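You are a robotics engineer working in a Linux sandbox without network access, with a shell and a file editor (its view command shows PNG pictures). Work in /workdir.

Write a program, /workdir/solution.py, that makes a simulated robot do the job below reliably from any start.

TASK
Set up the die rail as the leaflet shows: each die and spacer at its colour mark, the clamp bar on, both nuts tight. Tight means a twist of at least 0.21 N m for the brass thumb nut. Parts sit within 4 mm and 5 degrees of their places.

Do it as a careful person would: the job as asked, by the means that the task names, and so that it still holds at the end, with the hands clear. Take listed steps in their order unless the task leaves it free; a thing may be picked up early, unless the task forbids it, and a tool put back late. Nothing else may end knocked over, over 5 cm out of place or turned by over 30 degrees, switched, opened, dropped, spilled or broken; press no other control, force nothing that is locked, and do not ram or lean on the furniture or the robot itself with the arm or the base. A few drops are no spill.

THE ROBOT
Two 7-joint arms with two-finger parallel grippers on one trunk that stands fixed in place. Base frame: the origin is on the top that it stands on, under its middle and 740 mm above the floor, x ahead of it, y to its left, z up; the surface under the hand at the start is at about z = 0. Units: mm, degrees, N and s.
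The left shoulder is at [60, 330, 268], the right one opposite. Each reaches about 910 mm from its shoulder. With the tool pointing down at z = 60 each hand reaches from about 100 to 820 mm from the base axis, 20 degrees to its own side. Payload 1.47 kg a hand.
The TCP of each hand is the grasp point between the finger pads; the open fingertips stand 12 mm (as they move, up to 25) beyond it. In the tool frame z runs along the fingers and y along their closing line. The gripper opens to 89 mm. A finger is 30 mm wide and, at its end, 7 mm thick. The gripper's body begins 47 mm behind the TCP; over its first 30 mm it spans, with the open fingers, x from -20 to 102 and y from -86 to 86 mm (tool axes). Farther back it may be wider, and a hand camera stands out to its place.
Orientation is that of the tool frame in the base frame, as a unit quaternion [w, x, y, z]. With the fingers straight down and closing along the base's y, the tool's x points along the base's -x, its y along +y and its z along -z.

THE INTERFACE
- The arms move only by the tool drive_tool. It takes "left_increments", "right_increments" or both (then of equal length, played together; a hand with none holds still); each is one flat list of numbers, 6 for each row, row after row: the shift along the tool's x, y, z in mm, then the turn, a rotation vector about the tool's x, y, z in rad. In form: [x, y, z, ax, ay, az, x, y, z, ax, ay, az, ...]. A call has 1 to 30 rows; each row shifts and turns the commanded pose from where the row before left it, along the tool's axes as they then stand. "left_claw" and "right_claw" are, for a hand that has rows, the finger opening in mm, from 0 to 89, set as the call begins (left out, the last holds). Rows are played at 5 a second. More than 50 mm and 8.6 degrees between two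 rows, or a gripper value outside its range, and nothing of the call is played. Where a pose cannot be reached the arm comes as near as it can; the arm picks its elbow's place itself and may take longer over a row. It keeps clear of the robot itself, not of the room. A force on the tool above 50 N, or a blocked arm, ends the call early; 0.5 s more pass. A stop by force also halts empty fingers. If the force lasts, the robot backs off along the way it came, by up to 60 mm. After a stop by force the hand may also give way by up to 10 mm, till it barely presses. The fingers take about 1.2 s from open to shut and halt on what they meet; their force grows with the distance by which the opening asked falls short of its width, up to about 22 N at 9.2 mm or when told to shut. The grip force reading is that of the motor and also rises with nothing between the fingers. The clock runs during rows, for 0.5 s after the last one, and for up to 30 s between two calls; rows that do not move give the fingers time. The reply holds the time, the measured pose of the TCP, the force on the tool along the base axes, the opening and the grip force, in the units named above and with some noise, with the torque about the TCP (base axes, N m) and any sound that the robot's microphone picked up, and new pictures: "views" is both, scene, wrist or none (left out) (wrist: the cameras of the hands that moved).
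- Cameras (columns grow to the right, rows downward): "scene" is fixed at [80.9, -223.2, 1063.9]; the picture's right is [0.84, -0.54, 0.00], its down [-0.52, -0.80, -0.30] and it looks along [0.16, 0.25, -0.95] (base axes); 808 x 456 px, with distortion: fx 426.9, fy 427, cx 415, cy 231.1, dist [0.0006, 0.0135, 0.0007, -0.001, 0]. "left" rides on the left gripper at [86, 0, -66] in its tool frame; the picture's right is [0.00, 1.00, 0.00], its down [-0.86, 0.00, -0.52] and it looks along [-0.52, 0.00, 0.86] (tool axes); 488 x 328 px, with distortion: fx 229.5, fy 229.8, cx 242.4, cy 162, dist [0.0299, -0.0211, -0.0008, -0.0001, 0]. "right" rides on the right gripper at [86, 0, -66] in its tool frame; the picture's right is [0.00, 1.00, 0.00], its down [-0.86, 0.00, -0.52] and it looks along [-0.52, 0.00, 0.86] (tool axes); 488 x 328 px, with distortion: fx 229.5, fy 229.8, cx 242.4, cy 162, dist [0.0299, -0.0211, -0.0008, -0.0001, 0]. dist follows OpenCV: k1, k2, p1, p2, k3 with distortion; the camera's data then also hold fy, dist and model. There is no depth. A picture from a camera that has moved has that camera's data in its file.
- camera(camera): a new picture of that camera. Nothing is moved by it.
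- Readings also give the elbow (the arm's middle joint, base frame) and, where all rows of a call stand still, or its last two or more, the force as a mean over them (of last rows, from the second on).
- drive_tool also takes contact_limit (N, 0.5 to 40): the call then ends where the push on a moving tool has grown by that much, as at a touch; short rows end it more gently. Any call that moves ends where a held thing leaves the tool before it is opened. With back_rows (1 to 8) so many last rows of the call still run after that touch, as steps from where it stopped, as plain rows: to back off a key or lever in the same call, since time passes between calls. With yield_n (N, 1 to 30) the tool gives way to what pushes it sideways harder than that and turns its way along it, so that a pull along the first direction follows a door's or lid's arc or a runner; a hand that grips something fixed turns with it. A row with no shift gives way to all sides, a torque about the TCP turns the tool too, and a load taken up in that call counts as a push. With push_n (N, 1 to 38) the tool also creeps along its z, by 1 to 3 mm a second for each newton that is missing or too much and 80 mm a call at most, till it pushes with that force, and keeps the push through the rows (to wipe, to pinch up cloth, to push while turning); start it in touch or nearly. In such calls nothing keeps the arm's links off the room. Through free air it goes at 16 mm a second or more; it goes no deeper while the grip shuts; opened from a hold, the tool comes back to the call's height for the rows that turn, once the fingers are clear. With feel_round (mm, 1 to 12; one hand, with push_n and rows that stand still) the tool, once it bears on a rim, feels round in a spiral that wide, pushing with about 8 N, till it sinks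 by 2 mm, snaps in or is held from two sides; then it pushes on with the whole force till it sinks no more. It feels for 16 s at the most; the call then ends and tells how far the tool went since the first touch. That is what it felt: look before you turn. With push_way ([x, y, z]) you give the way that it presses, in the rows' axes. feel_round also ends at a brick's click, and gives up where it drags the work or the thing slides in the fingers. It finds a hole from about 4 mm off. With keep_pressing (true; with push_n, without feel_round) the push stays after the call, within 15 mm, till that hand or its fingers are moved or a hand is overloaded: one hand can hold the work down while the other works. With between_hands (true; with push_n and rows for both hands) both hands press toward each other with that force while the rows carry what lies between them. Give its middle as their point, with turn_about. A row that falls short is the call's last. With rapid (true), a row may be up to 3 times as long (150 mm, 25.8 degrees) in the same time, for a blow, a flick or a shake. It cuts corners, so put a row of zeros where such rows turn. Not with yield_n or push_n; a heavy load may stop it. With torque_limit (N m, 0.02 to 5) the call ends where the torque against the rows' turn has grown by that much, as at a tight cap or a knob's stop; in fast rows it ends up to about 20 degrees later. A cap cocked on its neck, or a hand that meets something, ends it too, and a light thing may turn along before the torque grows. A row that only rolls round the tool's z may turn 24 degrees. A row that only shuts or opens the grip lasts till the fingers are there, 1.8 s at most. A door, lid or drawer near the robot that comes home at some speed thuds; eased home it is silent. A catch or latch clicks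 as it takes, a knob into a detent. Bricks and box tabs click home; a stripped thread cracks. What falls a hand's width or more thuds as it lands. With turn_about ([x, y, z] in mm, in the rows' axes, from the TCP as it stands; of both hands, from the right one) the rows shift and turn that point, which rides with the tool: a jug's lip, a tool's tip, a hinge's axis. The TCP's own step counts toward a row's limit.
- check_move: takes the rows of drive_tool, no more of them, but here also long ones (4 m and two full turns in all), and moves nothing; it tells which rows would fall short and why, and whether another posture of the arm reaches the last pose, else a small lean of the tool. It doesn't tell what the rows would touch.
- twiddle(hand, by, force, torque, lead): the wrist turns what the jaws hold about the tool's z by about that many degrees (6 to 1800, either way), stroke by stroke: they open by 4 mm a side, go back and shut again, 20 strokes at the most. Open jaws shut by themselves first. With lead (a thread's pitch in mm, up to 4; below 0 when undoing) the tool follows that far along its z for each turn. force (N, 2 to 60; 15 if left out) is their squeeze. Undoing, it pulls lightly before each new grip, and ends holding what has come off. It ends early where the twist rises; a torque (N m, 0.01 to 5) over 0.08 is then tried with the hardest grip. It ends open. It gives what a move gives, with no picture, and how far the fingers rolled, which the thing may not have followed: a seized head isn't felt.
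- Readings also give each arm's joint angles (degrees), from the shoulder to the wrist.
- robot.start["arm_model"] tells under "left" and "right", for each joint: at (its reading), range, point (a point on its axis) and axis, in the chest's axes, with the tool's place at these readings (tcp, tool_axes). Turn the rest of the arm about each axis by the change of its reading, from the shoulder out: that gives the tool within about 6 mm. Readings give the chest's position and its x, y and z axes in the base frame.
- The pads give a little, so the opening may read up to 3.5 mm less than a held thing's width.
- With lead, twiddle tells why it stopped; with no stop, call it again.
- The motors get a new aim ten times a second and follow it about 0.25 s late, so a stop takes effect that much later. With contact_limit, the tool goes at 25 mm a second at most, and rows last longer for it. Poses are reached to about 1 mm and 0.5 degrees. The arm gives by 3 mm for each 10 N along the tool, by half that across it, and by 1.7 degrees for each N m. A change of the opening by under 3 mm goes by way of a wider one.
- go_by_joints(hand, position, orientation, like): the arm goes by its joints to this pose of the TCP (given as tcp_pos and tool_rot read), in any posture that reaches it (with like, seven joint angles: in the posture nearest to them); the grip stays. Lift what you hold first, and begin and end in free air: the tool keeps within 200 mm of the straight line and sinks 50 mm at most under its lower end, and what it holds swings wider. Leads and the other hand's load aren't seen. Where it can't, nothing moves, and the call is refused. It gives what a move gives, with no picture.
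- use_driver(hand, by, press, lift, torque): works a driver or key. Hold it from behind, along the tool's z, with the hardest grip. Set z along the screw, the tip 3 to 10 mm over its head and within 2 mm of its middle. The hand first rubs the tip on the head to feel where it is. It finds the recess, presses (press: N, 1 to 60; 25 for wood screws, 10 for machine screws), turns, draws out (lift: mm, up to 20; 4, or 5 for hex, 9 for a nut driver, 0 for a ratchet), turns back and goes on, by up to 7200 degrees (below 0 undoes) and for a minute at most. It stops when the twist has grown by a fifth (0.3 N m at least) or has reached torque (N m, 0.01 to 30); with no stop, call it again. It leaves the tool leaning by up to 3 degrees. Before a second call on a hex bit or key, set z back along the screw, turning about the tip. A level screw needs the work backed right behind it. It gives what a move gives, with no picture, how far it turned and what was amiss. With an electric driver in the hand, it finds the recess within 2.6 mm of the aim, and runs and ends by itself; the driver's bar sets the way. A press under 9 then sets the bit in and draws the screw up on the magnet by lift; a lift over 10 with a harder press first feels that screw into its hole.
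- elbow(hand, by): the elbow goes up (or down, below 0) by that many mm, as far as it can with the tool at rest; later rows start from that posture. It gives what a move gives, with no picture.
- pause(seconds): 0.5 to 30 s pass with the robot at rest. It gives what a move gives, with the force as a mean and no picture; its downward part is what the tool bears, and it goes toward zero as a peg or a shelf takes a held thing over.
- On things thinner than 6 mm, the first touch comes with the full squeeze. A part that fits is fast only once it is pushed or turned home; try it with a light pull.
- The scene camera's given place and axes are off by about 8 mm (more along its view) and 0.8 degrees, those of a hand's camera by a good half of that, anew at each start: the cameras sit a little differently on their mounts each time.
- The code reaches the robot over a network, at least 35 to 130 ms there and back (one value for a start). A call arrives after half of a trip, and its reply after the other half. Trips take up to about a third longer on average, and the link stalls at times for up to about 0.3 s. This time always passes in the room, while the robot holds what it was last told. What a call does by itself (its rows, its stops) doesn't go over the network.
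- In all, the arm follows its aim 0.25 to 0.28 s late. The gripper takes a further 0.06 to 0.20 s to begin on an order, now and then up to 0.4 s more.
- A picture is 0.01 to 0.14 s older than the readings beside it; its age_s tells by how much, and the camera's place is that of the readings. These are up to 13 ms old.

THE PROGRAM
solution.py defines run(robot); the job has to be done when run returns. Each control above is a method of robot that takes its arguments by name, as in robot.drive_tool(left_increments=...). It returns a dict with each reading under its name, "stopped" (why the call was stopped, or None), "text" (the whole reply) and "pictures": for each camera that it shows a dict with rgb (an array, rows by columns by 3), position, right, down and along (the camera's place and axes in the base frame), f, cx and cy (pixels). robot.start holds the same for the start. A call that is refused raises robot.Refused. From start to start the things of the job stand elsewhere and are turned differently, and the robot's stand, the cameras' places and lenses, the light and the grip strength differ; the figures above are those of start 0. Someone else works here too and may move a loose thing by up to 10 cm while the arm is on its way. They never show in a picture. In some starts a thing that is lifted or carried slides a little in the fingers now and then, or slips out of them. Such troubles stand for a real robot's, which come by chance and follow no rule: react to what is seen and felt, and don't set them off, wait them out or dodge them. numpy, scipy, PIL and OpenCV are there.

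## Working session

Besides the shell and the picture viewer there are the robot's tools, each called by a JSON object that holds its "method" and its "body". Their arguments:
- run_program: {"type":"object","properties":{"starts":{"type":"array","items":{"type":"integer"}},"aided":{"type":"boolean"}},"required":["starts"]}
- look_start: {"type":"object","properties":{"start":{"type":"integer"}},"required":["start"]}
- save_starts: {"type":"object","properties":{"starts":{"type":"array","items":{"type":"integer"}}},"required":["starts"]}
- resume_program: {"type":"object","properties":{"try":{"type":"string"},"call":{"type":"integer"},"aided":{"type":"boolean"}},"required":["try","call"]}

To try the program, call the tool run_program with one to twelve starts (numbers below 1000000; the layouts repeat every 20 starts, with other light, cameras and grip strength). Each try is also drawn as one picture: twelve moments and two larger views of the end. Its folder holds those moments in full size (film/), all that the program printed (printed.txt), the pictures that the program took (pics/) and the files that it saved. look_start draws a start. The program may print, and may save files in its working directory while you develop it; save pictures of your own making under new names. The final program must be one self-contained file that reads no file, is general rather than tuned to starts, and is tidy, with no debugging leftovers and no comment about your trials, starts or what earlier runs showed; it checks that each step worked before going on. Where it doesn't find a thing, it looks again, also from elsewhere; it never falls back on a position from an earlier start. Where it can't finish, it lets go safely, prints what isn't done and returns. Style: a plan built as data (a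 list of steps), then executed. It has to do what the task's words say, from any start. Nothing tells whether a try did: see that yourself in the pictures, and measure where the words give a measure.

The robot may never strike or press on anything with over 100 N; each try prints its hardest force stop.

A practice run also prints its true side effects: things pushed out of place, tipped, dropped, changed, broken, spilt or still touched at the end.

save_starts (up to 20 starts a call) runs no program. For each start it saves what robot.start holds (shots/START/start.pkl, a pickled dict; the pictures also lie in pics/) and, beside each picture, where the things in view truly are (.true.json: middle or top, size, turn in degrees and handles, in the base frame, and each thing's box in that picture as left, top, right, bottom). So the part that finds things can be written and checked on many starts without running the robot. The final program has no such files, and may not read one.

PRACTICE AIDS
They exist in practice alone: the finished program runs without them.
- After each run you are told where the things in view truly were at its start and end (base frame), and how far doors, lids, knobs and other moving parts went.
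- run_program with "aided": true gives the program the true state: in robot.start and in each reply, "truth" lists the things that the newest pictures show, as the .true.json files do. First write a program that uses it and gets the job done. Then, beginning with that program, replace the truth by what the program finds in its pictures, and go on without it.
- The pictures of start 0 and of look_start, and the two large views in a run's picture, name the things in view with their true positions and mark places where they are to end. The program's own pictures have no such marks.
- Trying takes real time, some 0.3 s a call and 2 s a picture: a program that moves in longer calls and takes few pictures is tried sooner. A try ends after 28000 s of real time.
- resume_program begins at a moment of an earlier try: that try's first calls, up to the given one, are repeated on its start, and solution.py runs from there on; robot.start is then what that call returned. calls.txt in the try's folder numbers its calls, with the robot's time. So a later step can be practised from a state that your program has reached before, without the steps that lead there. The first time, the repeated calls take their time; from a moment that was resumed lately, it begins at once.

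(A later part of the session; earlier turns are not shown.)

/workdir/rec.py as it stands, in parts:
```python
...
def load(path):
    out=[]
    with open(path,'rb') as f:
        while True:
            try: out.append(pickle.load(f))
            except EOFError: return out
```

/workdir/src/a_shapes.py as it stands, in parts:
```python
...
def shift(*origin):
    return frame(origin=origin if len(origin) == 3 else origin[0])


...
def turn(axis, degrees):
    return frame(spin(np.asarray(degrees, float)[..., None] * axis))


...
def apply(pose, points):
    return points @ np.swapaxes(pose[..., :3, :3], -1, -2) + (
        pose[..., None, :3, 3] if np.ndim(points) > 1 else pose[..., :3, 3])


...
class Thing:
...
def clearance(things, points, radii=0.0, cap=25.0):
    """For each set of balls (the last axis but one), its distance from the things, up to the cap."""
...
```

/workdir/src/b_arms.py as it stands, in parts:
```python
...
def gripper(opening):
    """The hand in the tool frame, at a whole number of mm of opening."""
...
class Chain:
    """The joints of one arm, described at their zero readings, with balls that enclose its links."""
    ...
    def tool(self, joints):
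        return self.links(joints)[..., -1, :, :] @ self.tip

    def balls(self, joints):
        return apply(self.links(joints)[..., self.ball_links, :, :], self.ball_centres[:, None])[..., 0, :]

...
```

View /workdir/view/a.png

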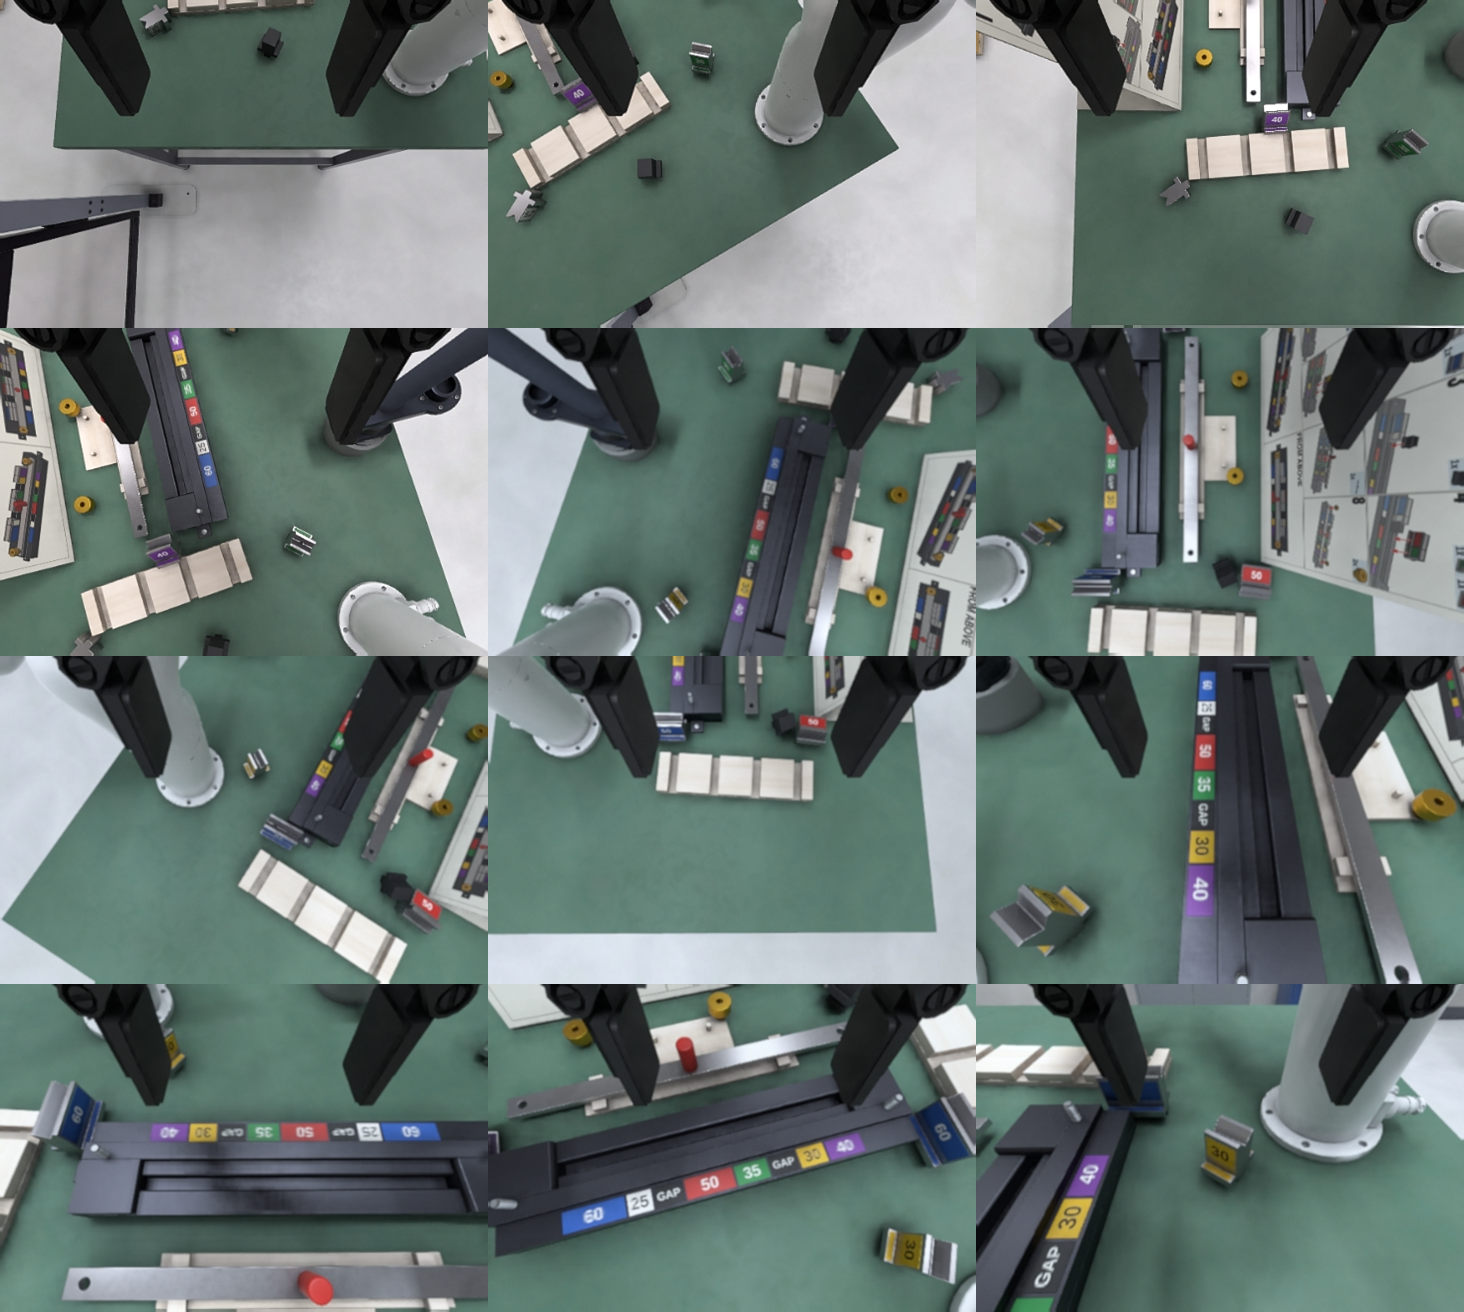

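{"method": "run_program", "body": {"starts": [3,7,13,19,18,16,9,12], "aided": true}}

```text
start 3: the program ran to its end; ended at 170 s after 78 calls; force stops 0; side effects: none; picture: runs/007_start3/film.png
truly, at the start (base frame, mm): green-marked die middle [262.0, 327.0, 25.0], turned -31.0 degrees; gap spacer middle [275.0, 466.0, 20.0], turned 91.0 degrees; purple-marked die middle [419.0, 518.0, 26.0], turned 69.0 degrees; white-marked die middle [522.0, 501.0, 26.0], turned 169.0 degrees; yellow-marked die middle [157.0, -43.0, 26.0], turned -19.0 degrees; blue-marked die middle [244.0, -244.0, 36.0], turned -94.0 degrees; gap spacer middle [335.0, -305.0, 19.0], turned 176.0 degrees; red-marked die middle [475.0, -139.0, 26.0], turned -103.0 degrees; clamp bar middle [388.0, 67.0, 22.0], turned 86.0 degrees; brass thumb nut middle [494.0, 234.0, 11.0], turned 119.0 degrees; brass thumb nut middle [479.0, 28.0, 17.0], turned -94.0 degrees; die block middle [385.0, 396.0, 10.0], turned -90.0 degrees; bar rest middle [453.0, 65.0, 8.0], turned -94.0 degrees; die block middle [282.0, -246.0, 10.0], turned -94.0 degrees; leaflet middle [629.0, 90.0, 133.0], turned -90.0 degrees
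truly, at the end (base frame, mm): green-marked die middle [262.0, 327.0, 25.0], turned -31.0 degrees; gap spacer middle [275.0, 466.0, 20.0], turned 91.0 degrees; purple-marked die middle [419.0, 518.0, 26.0], turned 69.0 degrees; white-marked die middle [522.0, 501.0, 26.0], turned 169.0 degrees; yellow-marked die middle [157.0, -43.0, 26.0], turned -19.0 degrees; blue-marked die middle [244.0, -244.0, 36.0], turned -94.0 degrees; gap spacer middle [335.0, -305.0, 19.0], turned 176.0 degrees; red-marked die middle [475.0, -139.0, 26.0], turned -103.0 degrees; clamp bar middle [388.0, 67.0, 22.0], turned 86.0 degrees; brass thumb nut middle [494.0, 234.0, 11.0], turned 119.0 degrees; brass thumb nut middle [479.0, 28.0, 17.0], turned -94.0 degrees; die block middle [385.0, 396.0, 10.0], turned -90.0 degrees; leaflet middle [629.0, 90.0, 133.0], turned -90.0 degrees
36 views 184.73512649536133

start 7: the program ran to its end; ended at 168 s after 78 calls; force stops 0; side effects: none; picture: runs/007_start7/film.png
truly, at the start (base frame, mm): green-marked die middle [211.0, 179.0, 26.0], turned -54.0 degrees; gap spacer middle [262.0, 239.0, 15.0], turned -96.0 degrees; purple-marked die middle [331.0, 344.0, 36.0], turned -94.0 degrees; white-marked die middle [451.0, 260.0, 26.0], turned -112.0 degrees; yellow-marked die middle [100.0, -177.0, 26.0], turned -40.0 degrees; blue-marked die middle [300.0, -270.0, 20.0], turned 25.0 degrees; gap spacer middle [464.0, -347.0, 30.0], turned -85.0 degrees; red-marked die middle [416.0, -252.0, 26.0], turned -147.0 degrees; clamp bar middle [419.0, -2.0, 36.0], turned -93.0 degrees; brass thumb nut middle [491.0, 107.0, 11.0], turned -143.0 degrees; brass thumb nut middle [465.0, 45.0, 17.0], turned 64.0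 degrees; leaflet middle [629.0, -10.0, 133.0], turned -90.0 degrees; bar rest middle [448.0, -3.0, 8.0], turned -93.0 degrees; die block middle [426.0, -350.0, 10.0], turned -85.0 degrees; die block middle [294.0, 347.0, 10.0], turned -94.0 degrees
truly, at the end (base frame, mm): green-marked die middle [211.0, 179.0, 26.0], turned -54.0 degrees; gap spacer middle [262.0, 239.0, 15.0], turned -96.0 degrees; purple-marked die middle [331.0, 344.0, 36.0], turned -94.0 degrees; white-marked die middle [451.0, 260.0, 26.0], turned -112.0 degrees; yellow-marked die middle [100.0, -177.0, 26.0], turned -40.0 degrees; blue-marked die middle [300.0, -270.0, 20.0], turned 25.0 degrees; gap spacer middle [464.0, -347.0, 30.0], turned -85.0 degrees; red-marked die middle [416.0, -252.0, 26.0], turned -147.0 degrees; clamp bar middle [419.0, -2.0, 36.0], turned -93.0 degrees; brass thumb nut middle [491.0, 107.0, 11.0], turned -143.0 degrees; brass thumb nut middle [465.0, 45.0, 17.0], turned 64.0 degrees; bar rest middle [448.0, -3.0, 8.0], turned -93.0 degrees; leaflet middle [629.0, -10.0, 133.0], turned -90.0 degrees; die block middle [294.0, 347.0, 10.0], turned -94.0 degrees; die block middle [426.0, -350.0, 10.0], turned -85.0 degrees
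36 views 187.36445569992065

start 13: the program ran to its end; ended at 174 s after 81 calls; force stops 0; side effects: none; picture: runs/007_start13/film.png
truly, at the start (base frame, mm): green-marked die middle [152.0, 153.0, 26.0], turned -88.0 degrees; gap spacer middle [330.0, 302.0, 30.0], turned -89.0 degrees; purple-marked die middle [339.0, 419.0, 26.0], turned -146.0 degrees; white-marked die middle [588.0, 269.0, 26.0], turned -173.0 degrees; yellow-marked die middle [166.0, -268.0, 26.0], turned -42.0 degrees; blue-marked die middle [449.0, -255.0, 26.0], turned -5.0 degrees; gap spacer middle [342.0, -463.0, 20.0], turned -126.0 degrees; red-marked die middle [504.0, -409.0, 18.0], turned 173.0 degrees; clamp bar middle [407.0, 27.0, 36.0], turned -95.0 degrees; brass thumb nut middle [498.0, 45.0, 12.0], turned -149.0 degrees; brass thumb nut middle [462.0, -13.0, 17.0], turned -95.0 degrees; die block middle [368.0, 303.0, 10.0], turned -89.0 degrees; bar rest middle [436.0, 24.0, 8.0], turned -95.0 degrees; die block middle [385.0, -315.0, 10.0], turned -90.0 degrees; leaflet middle [636.0, -16.0, 133.0], turned -91.0 degrees
truly, at the end (base frame, mm): green-marked die middle [152.0, 153.0, 26.0], turned -88.0 degrees; gap spacer middle [330.0, 302.0, 30.0], turned -89.0 degrees; purple-marked die middle [339.0, 419.0, 26.0], turned -146.0 degrees; white-marked die middle [588.0, 269.0, 26.0], turned -173.0 degrees; yellow-marked die middle [166.0, -268.0, 26.0], turned -42.0 degrees; blue-marked die middle [449.0, -255.0, 26.0], turned -5.0 degrees; gap spacer middle [342.0, -463.0, 20.0], turned -126.0 degrees; red-marked die middle [504.0, -409.0, 18.0], turned 173.0 degrees; clamp bar middle [407.0, 27.0, 36.0], turned -95.0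 degrees; brass thumb nut middle [498.0, 45.0, 12.0], turned -149.0 degrees; brass thumb nut middle [462.0, -13.0, 17.0], turned -95.0 degrees; die block middle [368.0, 303.0, 10.0], turned -89.0 degrees; leaflet middle [636.0, -16.0, 133.0], turned -91.0 degrees; bar rest middle [436.0, 24.0, 8.0], turned -95.0 degrees; die block middle [385.0, -315.0, 10.0], turned -90.0 degrees
36 views 191.2065281867981

start 19: the program ran to its end; ended at 164 s after 80 calls; force stops 0; side effects: none; picture: runs/007_start19/film.png
truly, at the start (base frame, mm): green-marked die middle [80.0, 203.0, 26.0], turned -157.0 degrees; gap spacer middle [220.0, 275.0, 15.0], turned 87.0 degrees; purple-marked die middle [380.0, 277.0, 24.0], turned -140.0 degrees; white-marked die middle [382.0, 460.0, 26.0], turned -3.0 degrees; yellow-marked die middle [144.0, -137.0, 26.0], turned -80.0 degrees; blue-marked die middle [294.0, -198.0, 24.0], turned -161.0 degrees; gap spacer middle [343.0, -359.0, 20.0], turned -14.0 degrees; red-marked die middle [454.0, -370.0, 26.0], turned -112.0 degrees; clamp bar middle [360.0, 40.0, 36.0], turned -90.0 degrees; brass thumb nut middle [435.0, 54.0, 17.0], turned 58.0 degrees; brass thumb nut middle [413.0, -71.0, 11.0], turned 34.0 degrees; leaflet middle [586.0, 15.0, 133.0], turned -90.0 degrees; die block middle [335.0, -266.0, 10.0], turned -90.0 degrees; bar rest middle [389.0, 40.0, 8.0], turned -90.0 degrees; die block middle [335.0, 345.0, 10.0], turned -90.0 degrees
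truly, at the end (base frame, mm): green-marked die middle [80.0, 203.0, 26.0], turned -157.0 degrees; gap spacer middle [220.0, 275.0, 15.0], turned 87.0 degrees; purple-marked die middle [380.0, 277.0, 24.0], turned -140.0 degrees; white-marked die middle [382.0, 460.0, 26.0], turned -3.0 degrees; yellow-marked die middle [144.0, -137.0, 26.0], turned -80.0 degrees; blue-marked die middle [294.0, -198.0, 24.0], turned -161.0 degrees; gap spacer middle [343.0, -359.0, 20.0], turned -14.0 degrees; red-marked die middle [454.0, -370.0, 26.0], turned -112.0 degrees; clamp bar middle [360.0, 40.0, 36.0], turned -90.0 degrees; brass thumb nut middle [435.0, 54.0, 17.0], turned 58.0 degrees; brass thumb nut middle [413.0, -71.0, 11.0], turned 34.0 degrees; bar rest middle [389.0, 40.0, 8.0], turned -90.0 degrees; leaflet middle [586.0, 15.0, 133.0], turned -90.0 degrees; die block middle [335.0, 345.0, 10.0], turned -90.0 degrees; die block middle [335.0, -266.0, 10.0], turned -90.0 degrees
36 views 189.00703501701355

start 18: the program ran to its end; ended at 173 s after 78 calls; force stops 0; side effects: none; picture: runs/007_start18/film.png
truly, at the start (base frame, mm): green-marked die middle [213.0, 271.0, 26.0], turned 157.0 degrees; gap spacer middle [333.0, 335.0, 20.0], turned -46.0 degrees; purple-marked die middle [420.0, 425.0, 36.0], turned -80.0 degrees; white-marked die middle [474.0, 326.0, 26.0], turned 83.0 degrees; yellow-marked die middle [116.0, -206.0, 26.0], turned 173.0 degrees; blue-marked die middle [176.0, -101.0, 26.0], turned 48.0 degrees; gap spacer middle [392.0, -147.0, 20.0], turned 99.0 degrees; red-marked die middle [487.0, -143.0, 18.0], turned -173.0 degrees; clamp bar middle [410.0, 90.0, 36.0], turned -90.0 degrees;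 brass thumb nut middle [464.0, 34.0, 17.0], turned -140.0 degrees; brass thumb nut middle [471.0, -74.0, 11.0], turned -135.0 degrees; die block middle [400.0, -233.0, 10.0], turned -97.0 degrees; bar rest middle [439.0, 90.0, 8.0], turned -90.0 degrees; leaflet middle [623.0, 133.0, 133.0], turned -91.0 degrees; die block middle [383.0, 419.0, 10.0], turned -80.0 degrees
truly, at the end (base frame, mm): green-marked die middle [213.0, 271.0, 26.0], turned 157.0 degrees; gap spacer middle [333.0, 335.0, 20.0], turned -46.0 degrees; purple-marked die middle [420.0, 425.0, 36.0], turned -80.0 degrees; white-marked die middle [474.0, 326.0, 26.0], turned 83.0 degrees; yellow-marked die middle [116.0, -206.0, 26.0], turned 173.0 degrees; blue-marked die middle [176.0, -101.0, 26.0], turned 48.0 degrees; gap spacer middle [392.0, -147.0, 20.0], turned 99.0 degrees; red-marked die middle [487.0, -143.0, 18.0], turned -173.0 degrees; clamp bar middle [410.0, 90.0, 36.0], turned -90.0 degrees; brass thumb nut middle [464.0, 34.0, 17.0], turned -140.0 degrees; brass thumb nut middle [471.0, -74.0, 11.0], turned -135.0 degrees; die block middle [383.0, 419.0, 10.0], turned -80.0 degrees; leaflet middle [623.0, 133.0, 133.0], turned -91.0 degrees; bar rest middle [439.0, 90.0, 8.0], turned -90.0 degrees
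36 views 189.00128269195557

start 16: the program ran to its end; ended at 169 s after 79 calls; force stops 0; side effects: none; picture: runs/007_start16/film.png
truly, at the start (base frame, mm): green-marked die middle [169.0, 295.0, 26.0], turned -46.0 degrees; gap spacer middle [384.0, 507.0, 20.0], turned -126.0 degrees; purple-marked die middle [509.0, 468.0, 26.0], turned -98.0 degrees; white-marked die middle [575.0, 383.0, 26.0], turned -118.0 degrees; yellow-marked die middle [213.0, -43.0, 26.0], turned 164.0 degrees; blue-marked die middle [293.0, -298.0, 36.0], turned -73.0 degrees; gap spacer middle [385.0, -171.0, 20.0], turned -93.0 degrees; red-marked die middle [467.0, -185.0, 24.0], turned -176.0 degrees; clamp bar middle [409.0, 124.0, 36.0], turned -96.0 degrees; brass thumb nut middle [498.0, 220.0, 11.0], turned 44.0 degrees; brass thumb nut middle [509.0, 157.0, 12.0], turned 95.0 degrees; die block middle [385.0, 395.0, 10.0], turned -90.0 degrees; leaflet middle [635.0, 72.0, 133.0], turned -89.0 degrees; bar rest middle [437.0, 121.0, 8.0], turned -96.0 degrees; die block middle [329.0, -286.0, 10.0], turned -73.0 degrees
truly, at the end (base frame, mm): green-marked die middle [169.0, 295.0, 26.0], turned -46.0 degrees; gap spacer middle [384.0, 507.0, 20.0], turned -126.0 degrees; purple-marked die middle [509.0, 468.0, 26.0], turned -98.0 degrees; white-marked die middle [575.0, 383.0, 26.0], turned -118.0 degrees; yellow-marked die middle [213.0, -43.0, 26.0], turned 164.0 degrees; blue-marked die middle [293.0, -298.0, 36.0], turned -73.0 degrees; gap spacer middle [385.0, -171.0, 20.0], turned -93.0 degrees; red-marked die middle [467.0, -185.0, 24.0], turned -176.0 degrees; clamp bar middle [409.0, 124.0, 36.0], turned -96.0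 degrees; brass thumb nut middle [498.0, 220.0, 11.0], turned 44.0 degrees; brass thumb nut middle [509.0, 157.0, 12.0], turned 95.0 degrees; die block middle [385.0, 395.0, 10.0], turned -90.0 degrees; leaflet middle [635.0, 72.0, 133.0], turned -89.0 degrees; bar rest middle [437.0, 121.0, 8.0], turned -96.0 degrees
36 views 191.1505880355835

start 9: the program ran to its end; ended at 180 s after 81 calls; force stops 0; side effects: none; picture: runs/007_start9/film.png
truly, at the start (base frame, mm): green-marked die middle [95.0, 99.0, 26.0], turned 45.0 degrees; gap spacer middle [386.0, 156.0, 30.0], turned -84.0 degrees; purple-marked die middle [350.0, 89.0, 26.0], turned -176.0 degrees; white-marked die middle [433.0, 0.0, 26.0], turned 124.0 degrees; yellow-marked die middle [149.0, -573.0, 26.0], turned 119.0 degrees; blue-marked die middle [174.0, -462.0, 36.0], turned -86.0 degrees; gap spacer middle [353.0, -563.0, 20.0], turned 11.0 degrees; red-marked die middle [536.0, -433.0, 26.0], turned -121.0 degrees; clamp bar middle [349.0, -169.0, 36.0], turned -91.0 degrees; brass thumb nut middle [408.0, -135.0, 17.0], turned -91.0 degrees; brass thumb nut middle [401.0, -258.0, 11.0], turned -112.0 degrees; leaflet middle [582.0, -127.0, 133.0], turned -89.0 degrees; die block middle [423.0, 160.0, 10.0], turned -84.0 degrees; bar rest middle [378.0, -170.0, 8.0], turned -91.0 degrees
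truly, at the end (base frame, mm): green-marked die middle [95.0, 99.0, 26.0], turned 45.0 degrees; gap spacer middle [386.0, 156.0, 30.0], turned -84.0 degrees; purple-marked die middle [350.0, 89.0, 26.0], turned -176.0 degrees; white-marked die middle [433.0, 0.0, 26.0], turned 124.0 degrees; yellow-marked die middle [149.0, -573.0, 26.0], turned 119.0 degrees; blue-marked die middle [174.0, -462.0, 36.0], turned -86.0 degrees; gap spacer middle [353.0, -563.0, 20.0], turned 11.0 degrees; red-marked die middle [536.0, -433.0, 26.0], turned -121.0 degrees; clamp bar middle [349.0, -169.0, 36.0], turned -91.0 degrees; brass thumb nut middle [408.0, -135.0, 17.0], turned -91.0 degrees; brass thumb nut middle [401.0, -258.0, 11.0], turned -112.0 degrees; die block middle [423.0, 160.0, 10.0], turned -84.0 degrees; leaflet middle [600.0, -132.0, 133.0], turned -83.0 degrees; bar rest middle [378.0, -170.0, 8.0], turned -91.0 degrees; die block middle [212.0, -459.0, 10.0], turned -86.0 degrees
36 views 205.2256145477295

start 12: the program ran to its end; ended at 176 s after 82 calls; force stops 0; side effects: none; picture: runs/007_start12/film.png
truly, at the start (base frame, mm): green-marked die middle [149.0, 217.0, 26.0], turned 3.0 degrees; gap spacer middle [189.0, 465.0, 20.0], turned 127.0 degrees; purple-marked die middle [350.0, 330.0, 24.0], turned 5.0 degrees; white-marked die middle [484.0, 318.0, 26.0], turned -2.0 degrees; yellow-marked die middle [438.0, -320.0, 26.0], turned -1.0 degrees; blue-marked die middle [347.0, -215.0, 36.0], turned -90.0 degrees; gap spacer middle [400.0, -136.0, 20.0], turned 151.0 degrees; red-marked die middle [617.0, -193.0, 26.0], turned 68.0 degrees; clamp bar middle [427.0, 113.0, 36.0], turned -88.0 degrees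; brass thumb nut middle [375.0, 265.0, 11.0], turned 8.0 degrees; brass thumb nut middle [499.0, 80.0, 17.0], turned 65.0 degrees; bar rest middle [456.0, 114.0, 8.0], turned -88.0 degrees; die block middle [385.0, -215.0, 10.0], turned -90.0 degrees; die block middle [385.0, 395.0, 10.0], turned -90.0 degrees; leaflet middle [629.0, 90.0, 133.0], turned -90.0 degrees
truly, at the end (base frame, mm): green-marked die middle [149.0, 217.0, 26.0], turned 3.0 degrees; gap spacer middle [189.0, 465.0, 20.0], turned 127.0 degrees; purple-marked die middle [350.0, 330.0, 24.0], turned 5.0 degrees; white-marked die middle [484.0, 318.0, 26.0], turned -2.0 degrees; yellow-marked die middle [438.0, -320.0, 26.0], turned -1.0 degrees; blue-marked die middle [347.0, -215.0, 36.0], turned -90.0 degrees; gap spacer middle [400.0, -136.0, 20.0], turned 151.0 degrees; red-marked die middle [617.0, -193.0, 26.0], turned 68.0 degrees; clamp bar middle [427.0, 113.0, 36.0], turned -88.0 degrees; brass thumb nut middle [375.0, 265.0, 11.0], turned 8.0 degrees; brass thumb nut middle [499.0, 80.0, 17.0], turned 65.0 degrees; die block middle [385.0, 395.0, 10.0], turned -90.0 degrees; bar rest middle [456.0, 114.0, 8.0], turned -88.0 degrees; leaflet middle [670.0, 72.0, 133.0], turned -76.0 degrees
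36 views 194.05119490623474
```

```bash
cd /workdir; grep -h -E 'REFUSED|TROUBLE' runs/00[67]_*/log.txt | cut -c1-170; du -sh runs; df -h . | tail -1
```

```text
   REFUSED go_by_joints right position=[-6.8, -194.9, 279.6] it found no way there; nothing moved [ 33. -90.  33. 146.  28. 121. -73.]
   REFUSED go_by_joints right position=[55.8, -192.3, 119.6] it found no way there; nothing moved [  26. -105.   56.  172.   52.  116.  -41.]
   REFUSED go_by_joints left position=[174.7, 226.8, 119.5] it found no way there; nothing moved [ -31. -105.   56.  171.   57.  119.   -6.]
   REFUSED go_by_joints left position=[133.2, 192.6, 167.2] it found no way there; nothing moved [  15.  -91.   34.  172.   37.   98. -102.]
   REFUSED go_by_joints right position=[175.0, -242.4, 119.5] it found no way there; nothing moved [ -14. -101.   58.  173.   50.  107.  -81.]
   REFUSED go_by_joints right position=[181.3, -245.6, 119.5] it found no way there; nothing moved [-20. -99.  58. 172.  51. 107. -70.]
   REFUSED go_by_joints right position=[94.0, -185.2, 167.1] it found no way there; nothing moved [  27.  -95.   34.  173.   37.  102. -104.]
   REFUSED go_by_joints left position=[105.3, 191.4, 119.6] it found no way there; nothing moved [   1. -106.   56.  172.   55.  119.  -19.]
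   REFUSED go_by_joints left position=[101.4, 185.5, 119.6] it found no way there; nothing moved [   7. -101.   56.  171.   54.  114.  -28.]
   REFUSED go_by_joints left position=[96.2, 180.9, 119.6] it found no way there; nothing moved [ 12. -98.  57. 170.  53. 110. -37.]
   REFUSED go_by_joints right position=[75.2, -159.6, 167.2] it found no way there; nothing moved [  40.  -84.   34.  171.   37.   92. -100.]
537M	runs
/dev/vda        252G  2.0G   80G   3% /
```

```bash
cd /workdir && python3 - <<'E'
import sys; sys.path.insert(0,'/workdir')
import rec; from ds import *
for S in (9,12):
    L=rec.load(f'runs/007_start{S}/rec.pkl'); last=None; lastn=0
    for n,(name,kw,r) in enumerate(L):
        if isinstance(r,str): continue
        for t in r.get('truth') or []:
            if t['name']=='leaflet':
                if last and t['centre']!=last['centre']:
                    print(S,lastn,n,last['centre'],t['centre'],t['size'],t['yaw'])
                    leaf=Thing('l',LEAFLET,shift(*last['centre'][:2],0)@turn(Z,last['yaw'])@shift(0,-96,0))
                    for k in range(lastn,n+1):
                        nm,kw2,r2=L[k]
                        if nm=='go_by_joints' and not isinstance(r2,str):
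                            h=kw2['hand']; ch=Chain(L[0][2]['arm_model'][h],shift(0,0,268)); prev=[x[2] for x in L[:k] if not isinstance(x[2],str)][-1]
                            path=np.linspace(prev[h+'_joint angles'],r2[h+'_joint angles'],30); T=ch.tool(path)
                            print('  ',k,h,kw2['position'],path[0],path[-1],round(r2['t']-prev['t'],1),clearance([leaf],apply(T,gripper(89).cloud),cap=90.).min().round(),clearance([leaf],ch.balls(path),ch.radii,cap=90.).min().round(),r2['text'][:200].split('\n')[0])
                last=t; lastn=n
E
```

```text
9 46 47 [582.0, -127.0, 133.0] [600.0, -132.0, 133.0] [420.0, 193.0, 265.0] -83.0
   47 right [571.1055881880272, -331.1315598121393, 180.76012202113668] [ 11.6 -11.9   0.6 151.8  -4.4  39.2  73.5] [  0.    9.7   0.  113.3  -0.2  55.8   0.4] 2.7 -2.0 90.0 t: 99.0
12 45 46 [629.0, 90.0, 133.0] [643.0, 85.0, 133.0] [420.0, 193.0, 265.0] -86.0
   46 right [705.0436488326941, -185.91155270430764, 182.4954067871921] [ 12.9  25.8   0.7 100.5   3.4  53.5 -87.2] [ 11.1  41.5   0.8  65.1   2.7  73.1 -87.9] 1.9 -2.0 54.0 t: 96.0
12 46 47 [643.0, 85.0, 133.0] [670.0, 72.0, 133.0] [420.0, 193.0, 265.0] -76.0
   46 right [705.0436488326941, -185.91155270430764, 182.4954067871921] [ 12.9  25.8   0.7 100.5   3.4  53.5 -87.2] [ 11.1  41.5   0.8  65.1   2.7  73.1 -87.9] 1.9 15.0 66.0 t: 96.0
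   47 right [620.450515443326, -198.45145669282866, 122.97036589521194] [ 11.1  41.5   0.8  65.1   2.7  73.1 -87.9] [ 16.2  25.7  -2.3 100.8  -2.2  52.7  71.4] 3.9 -2.0 66.0 t: 99.9
```

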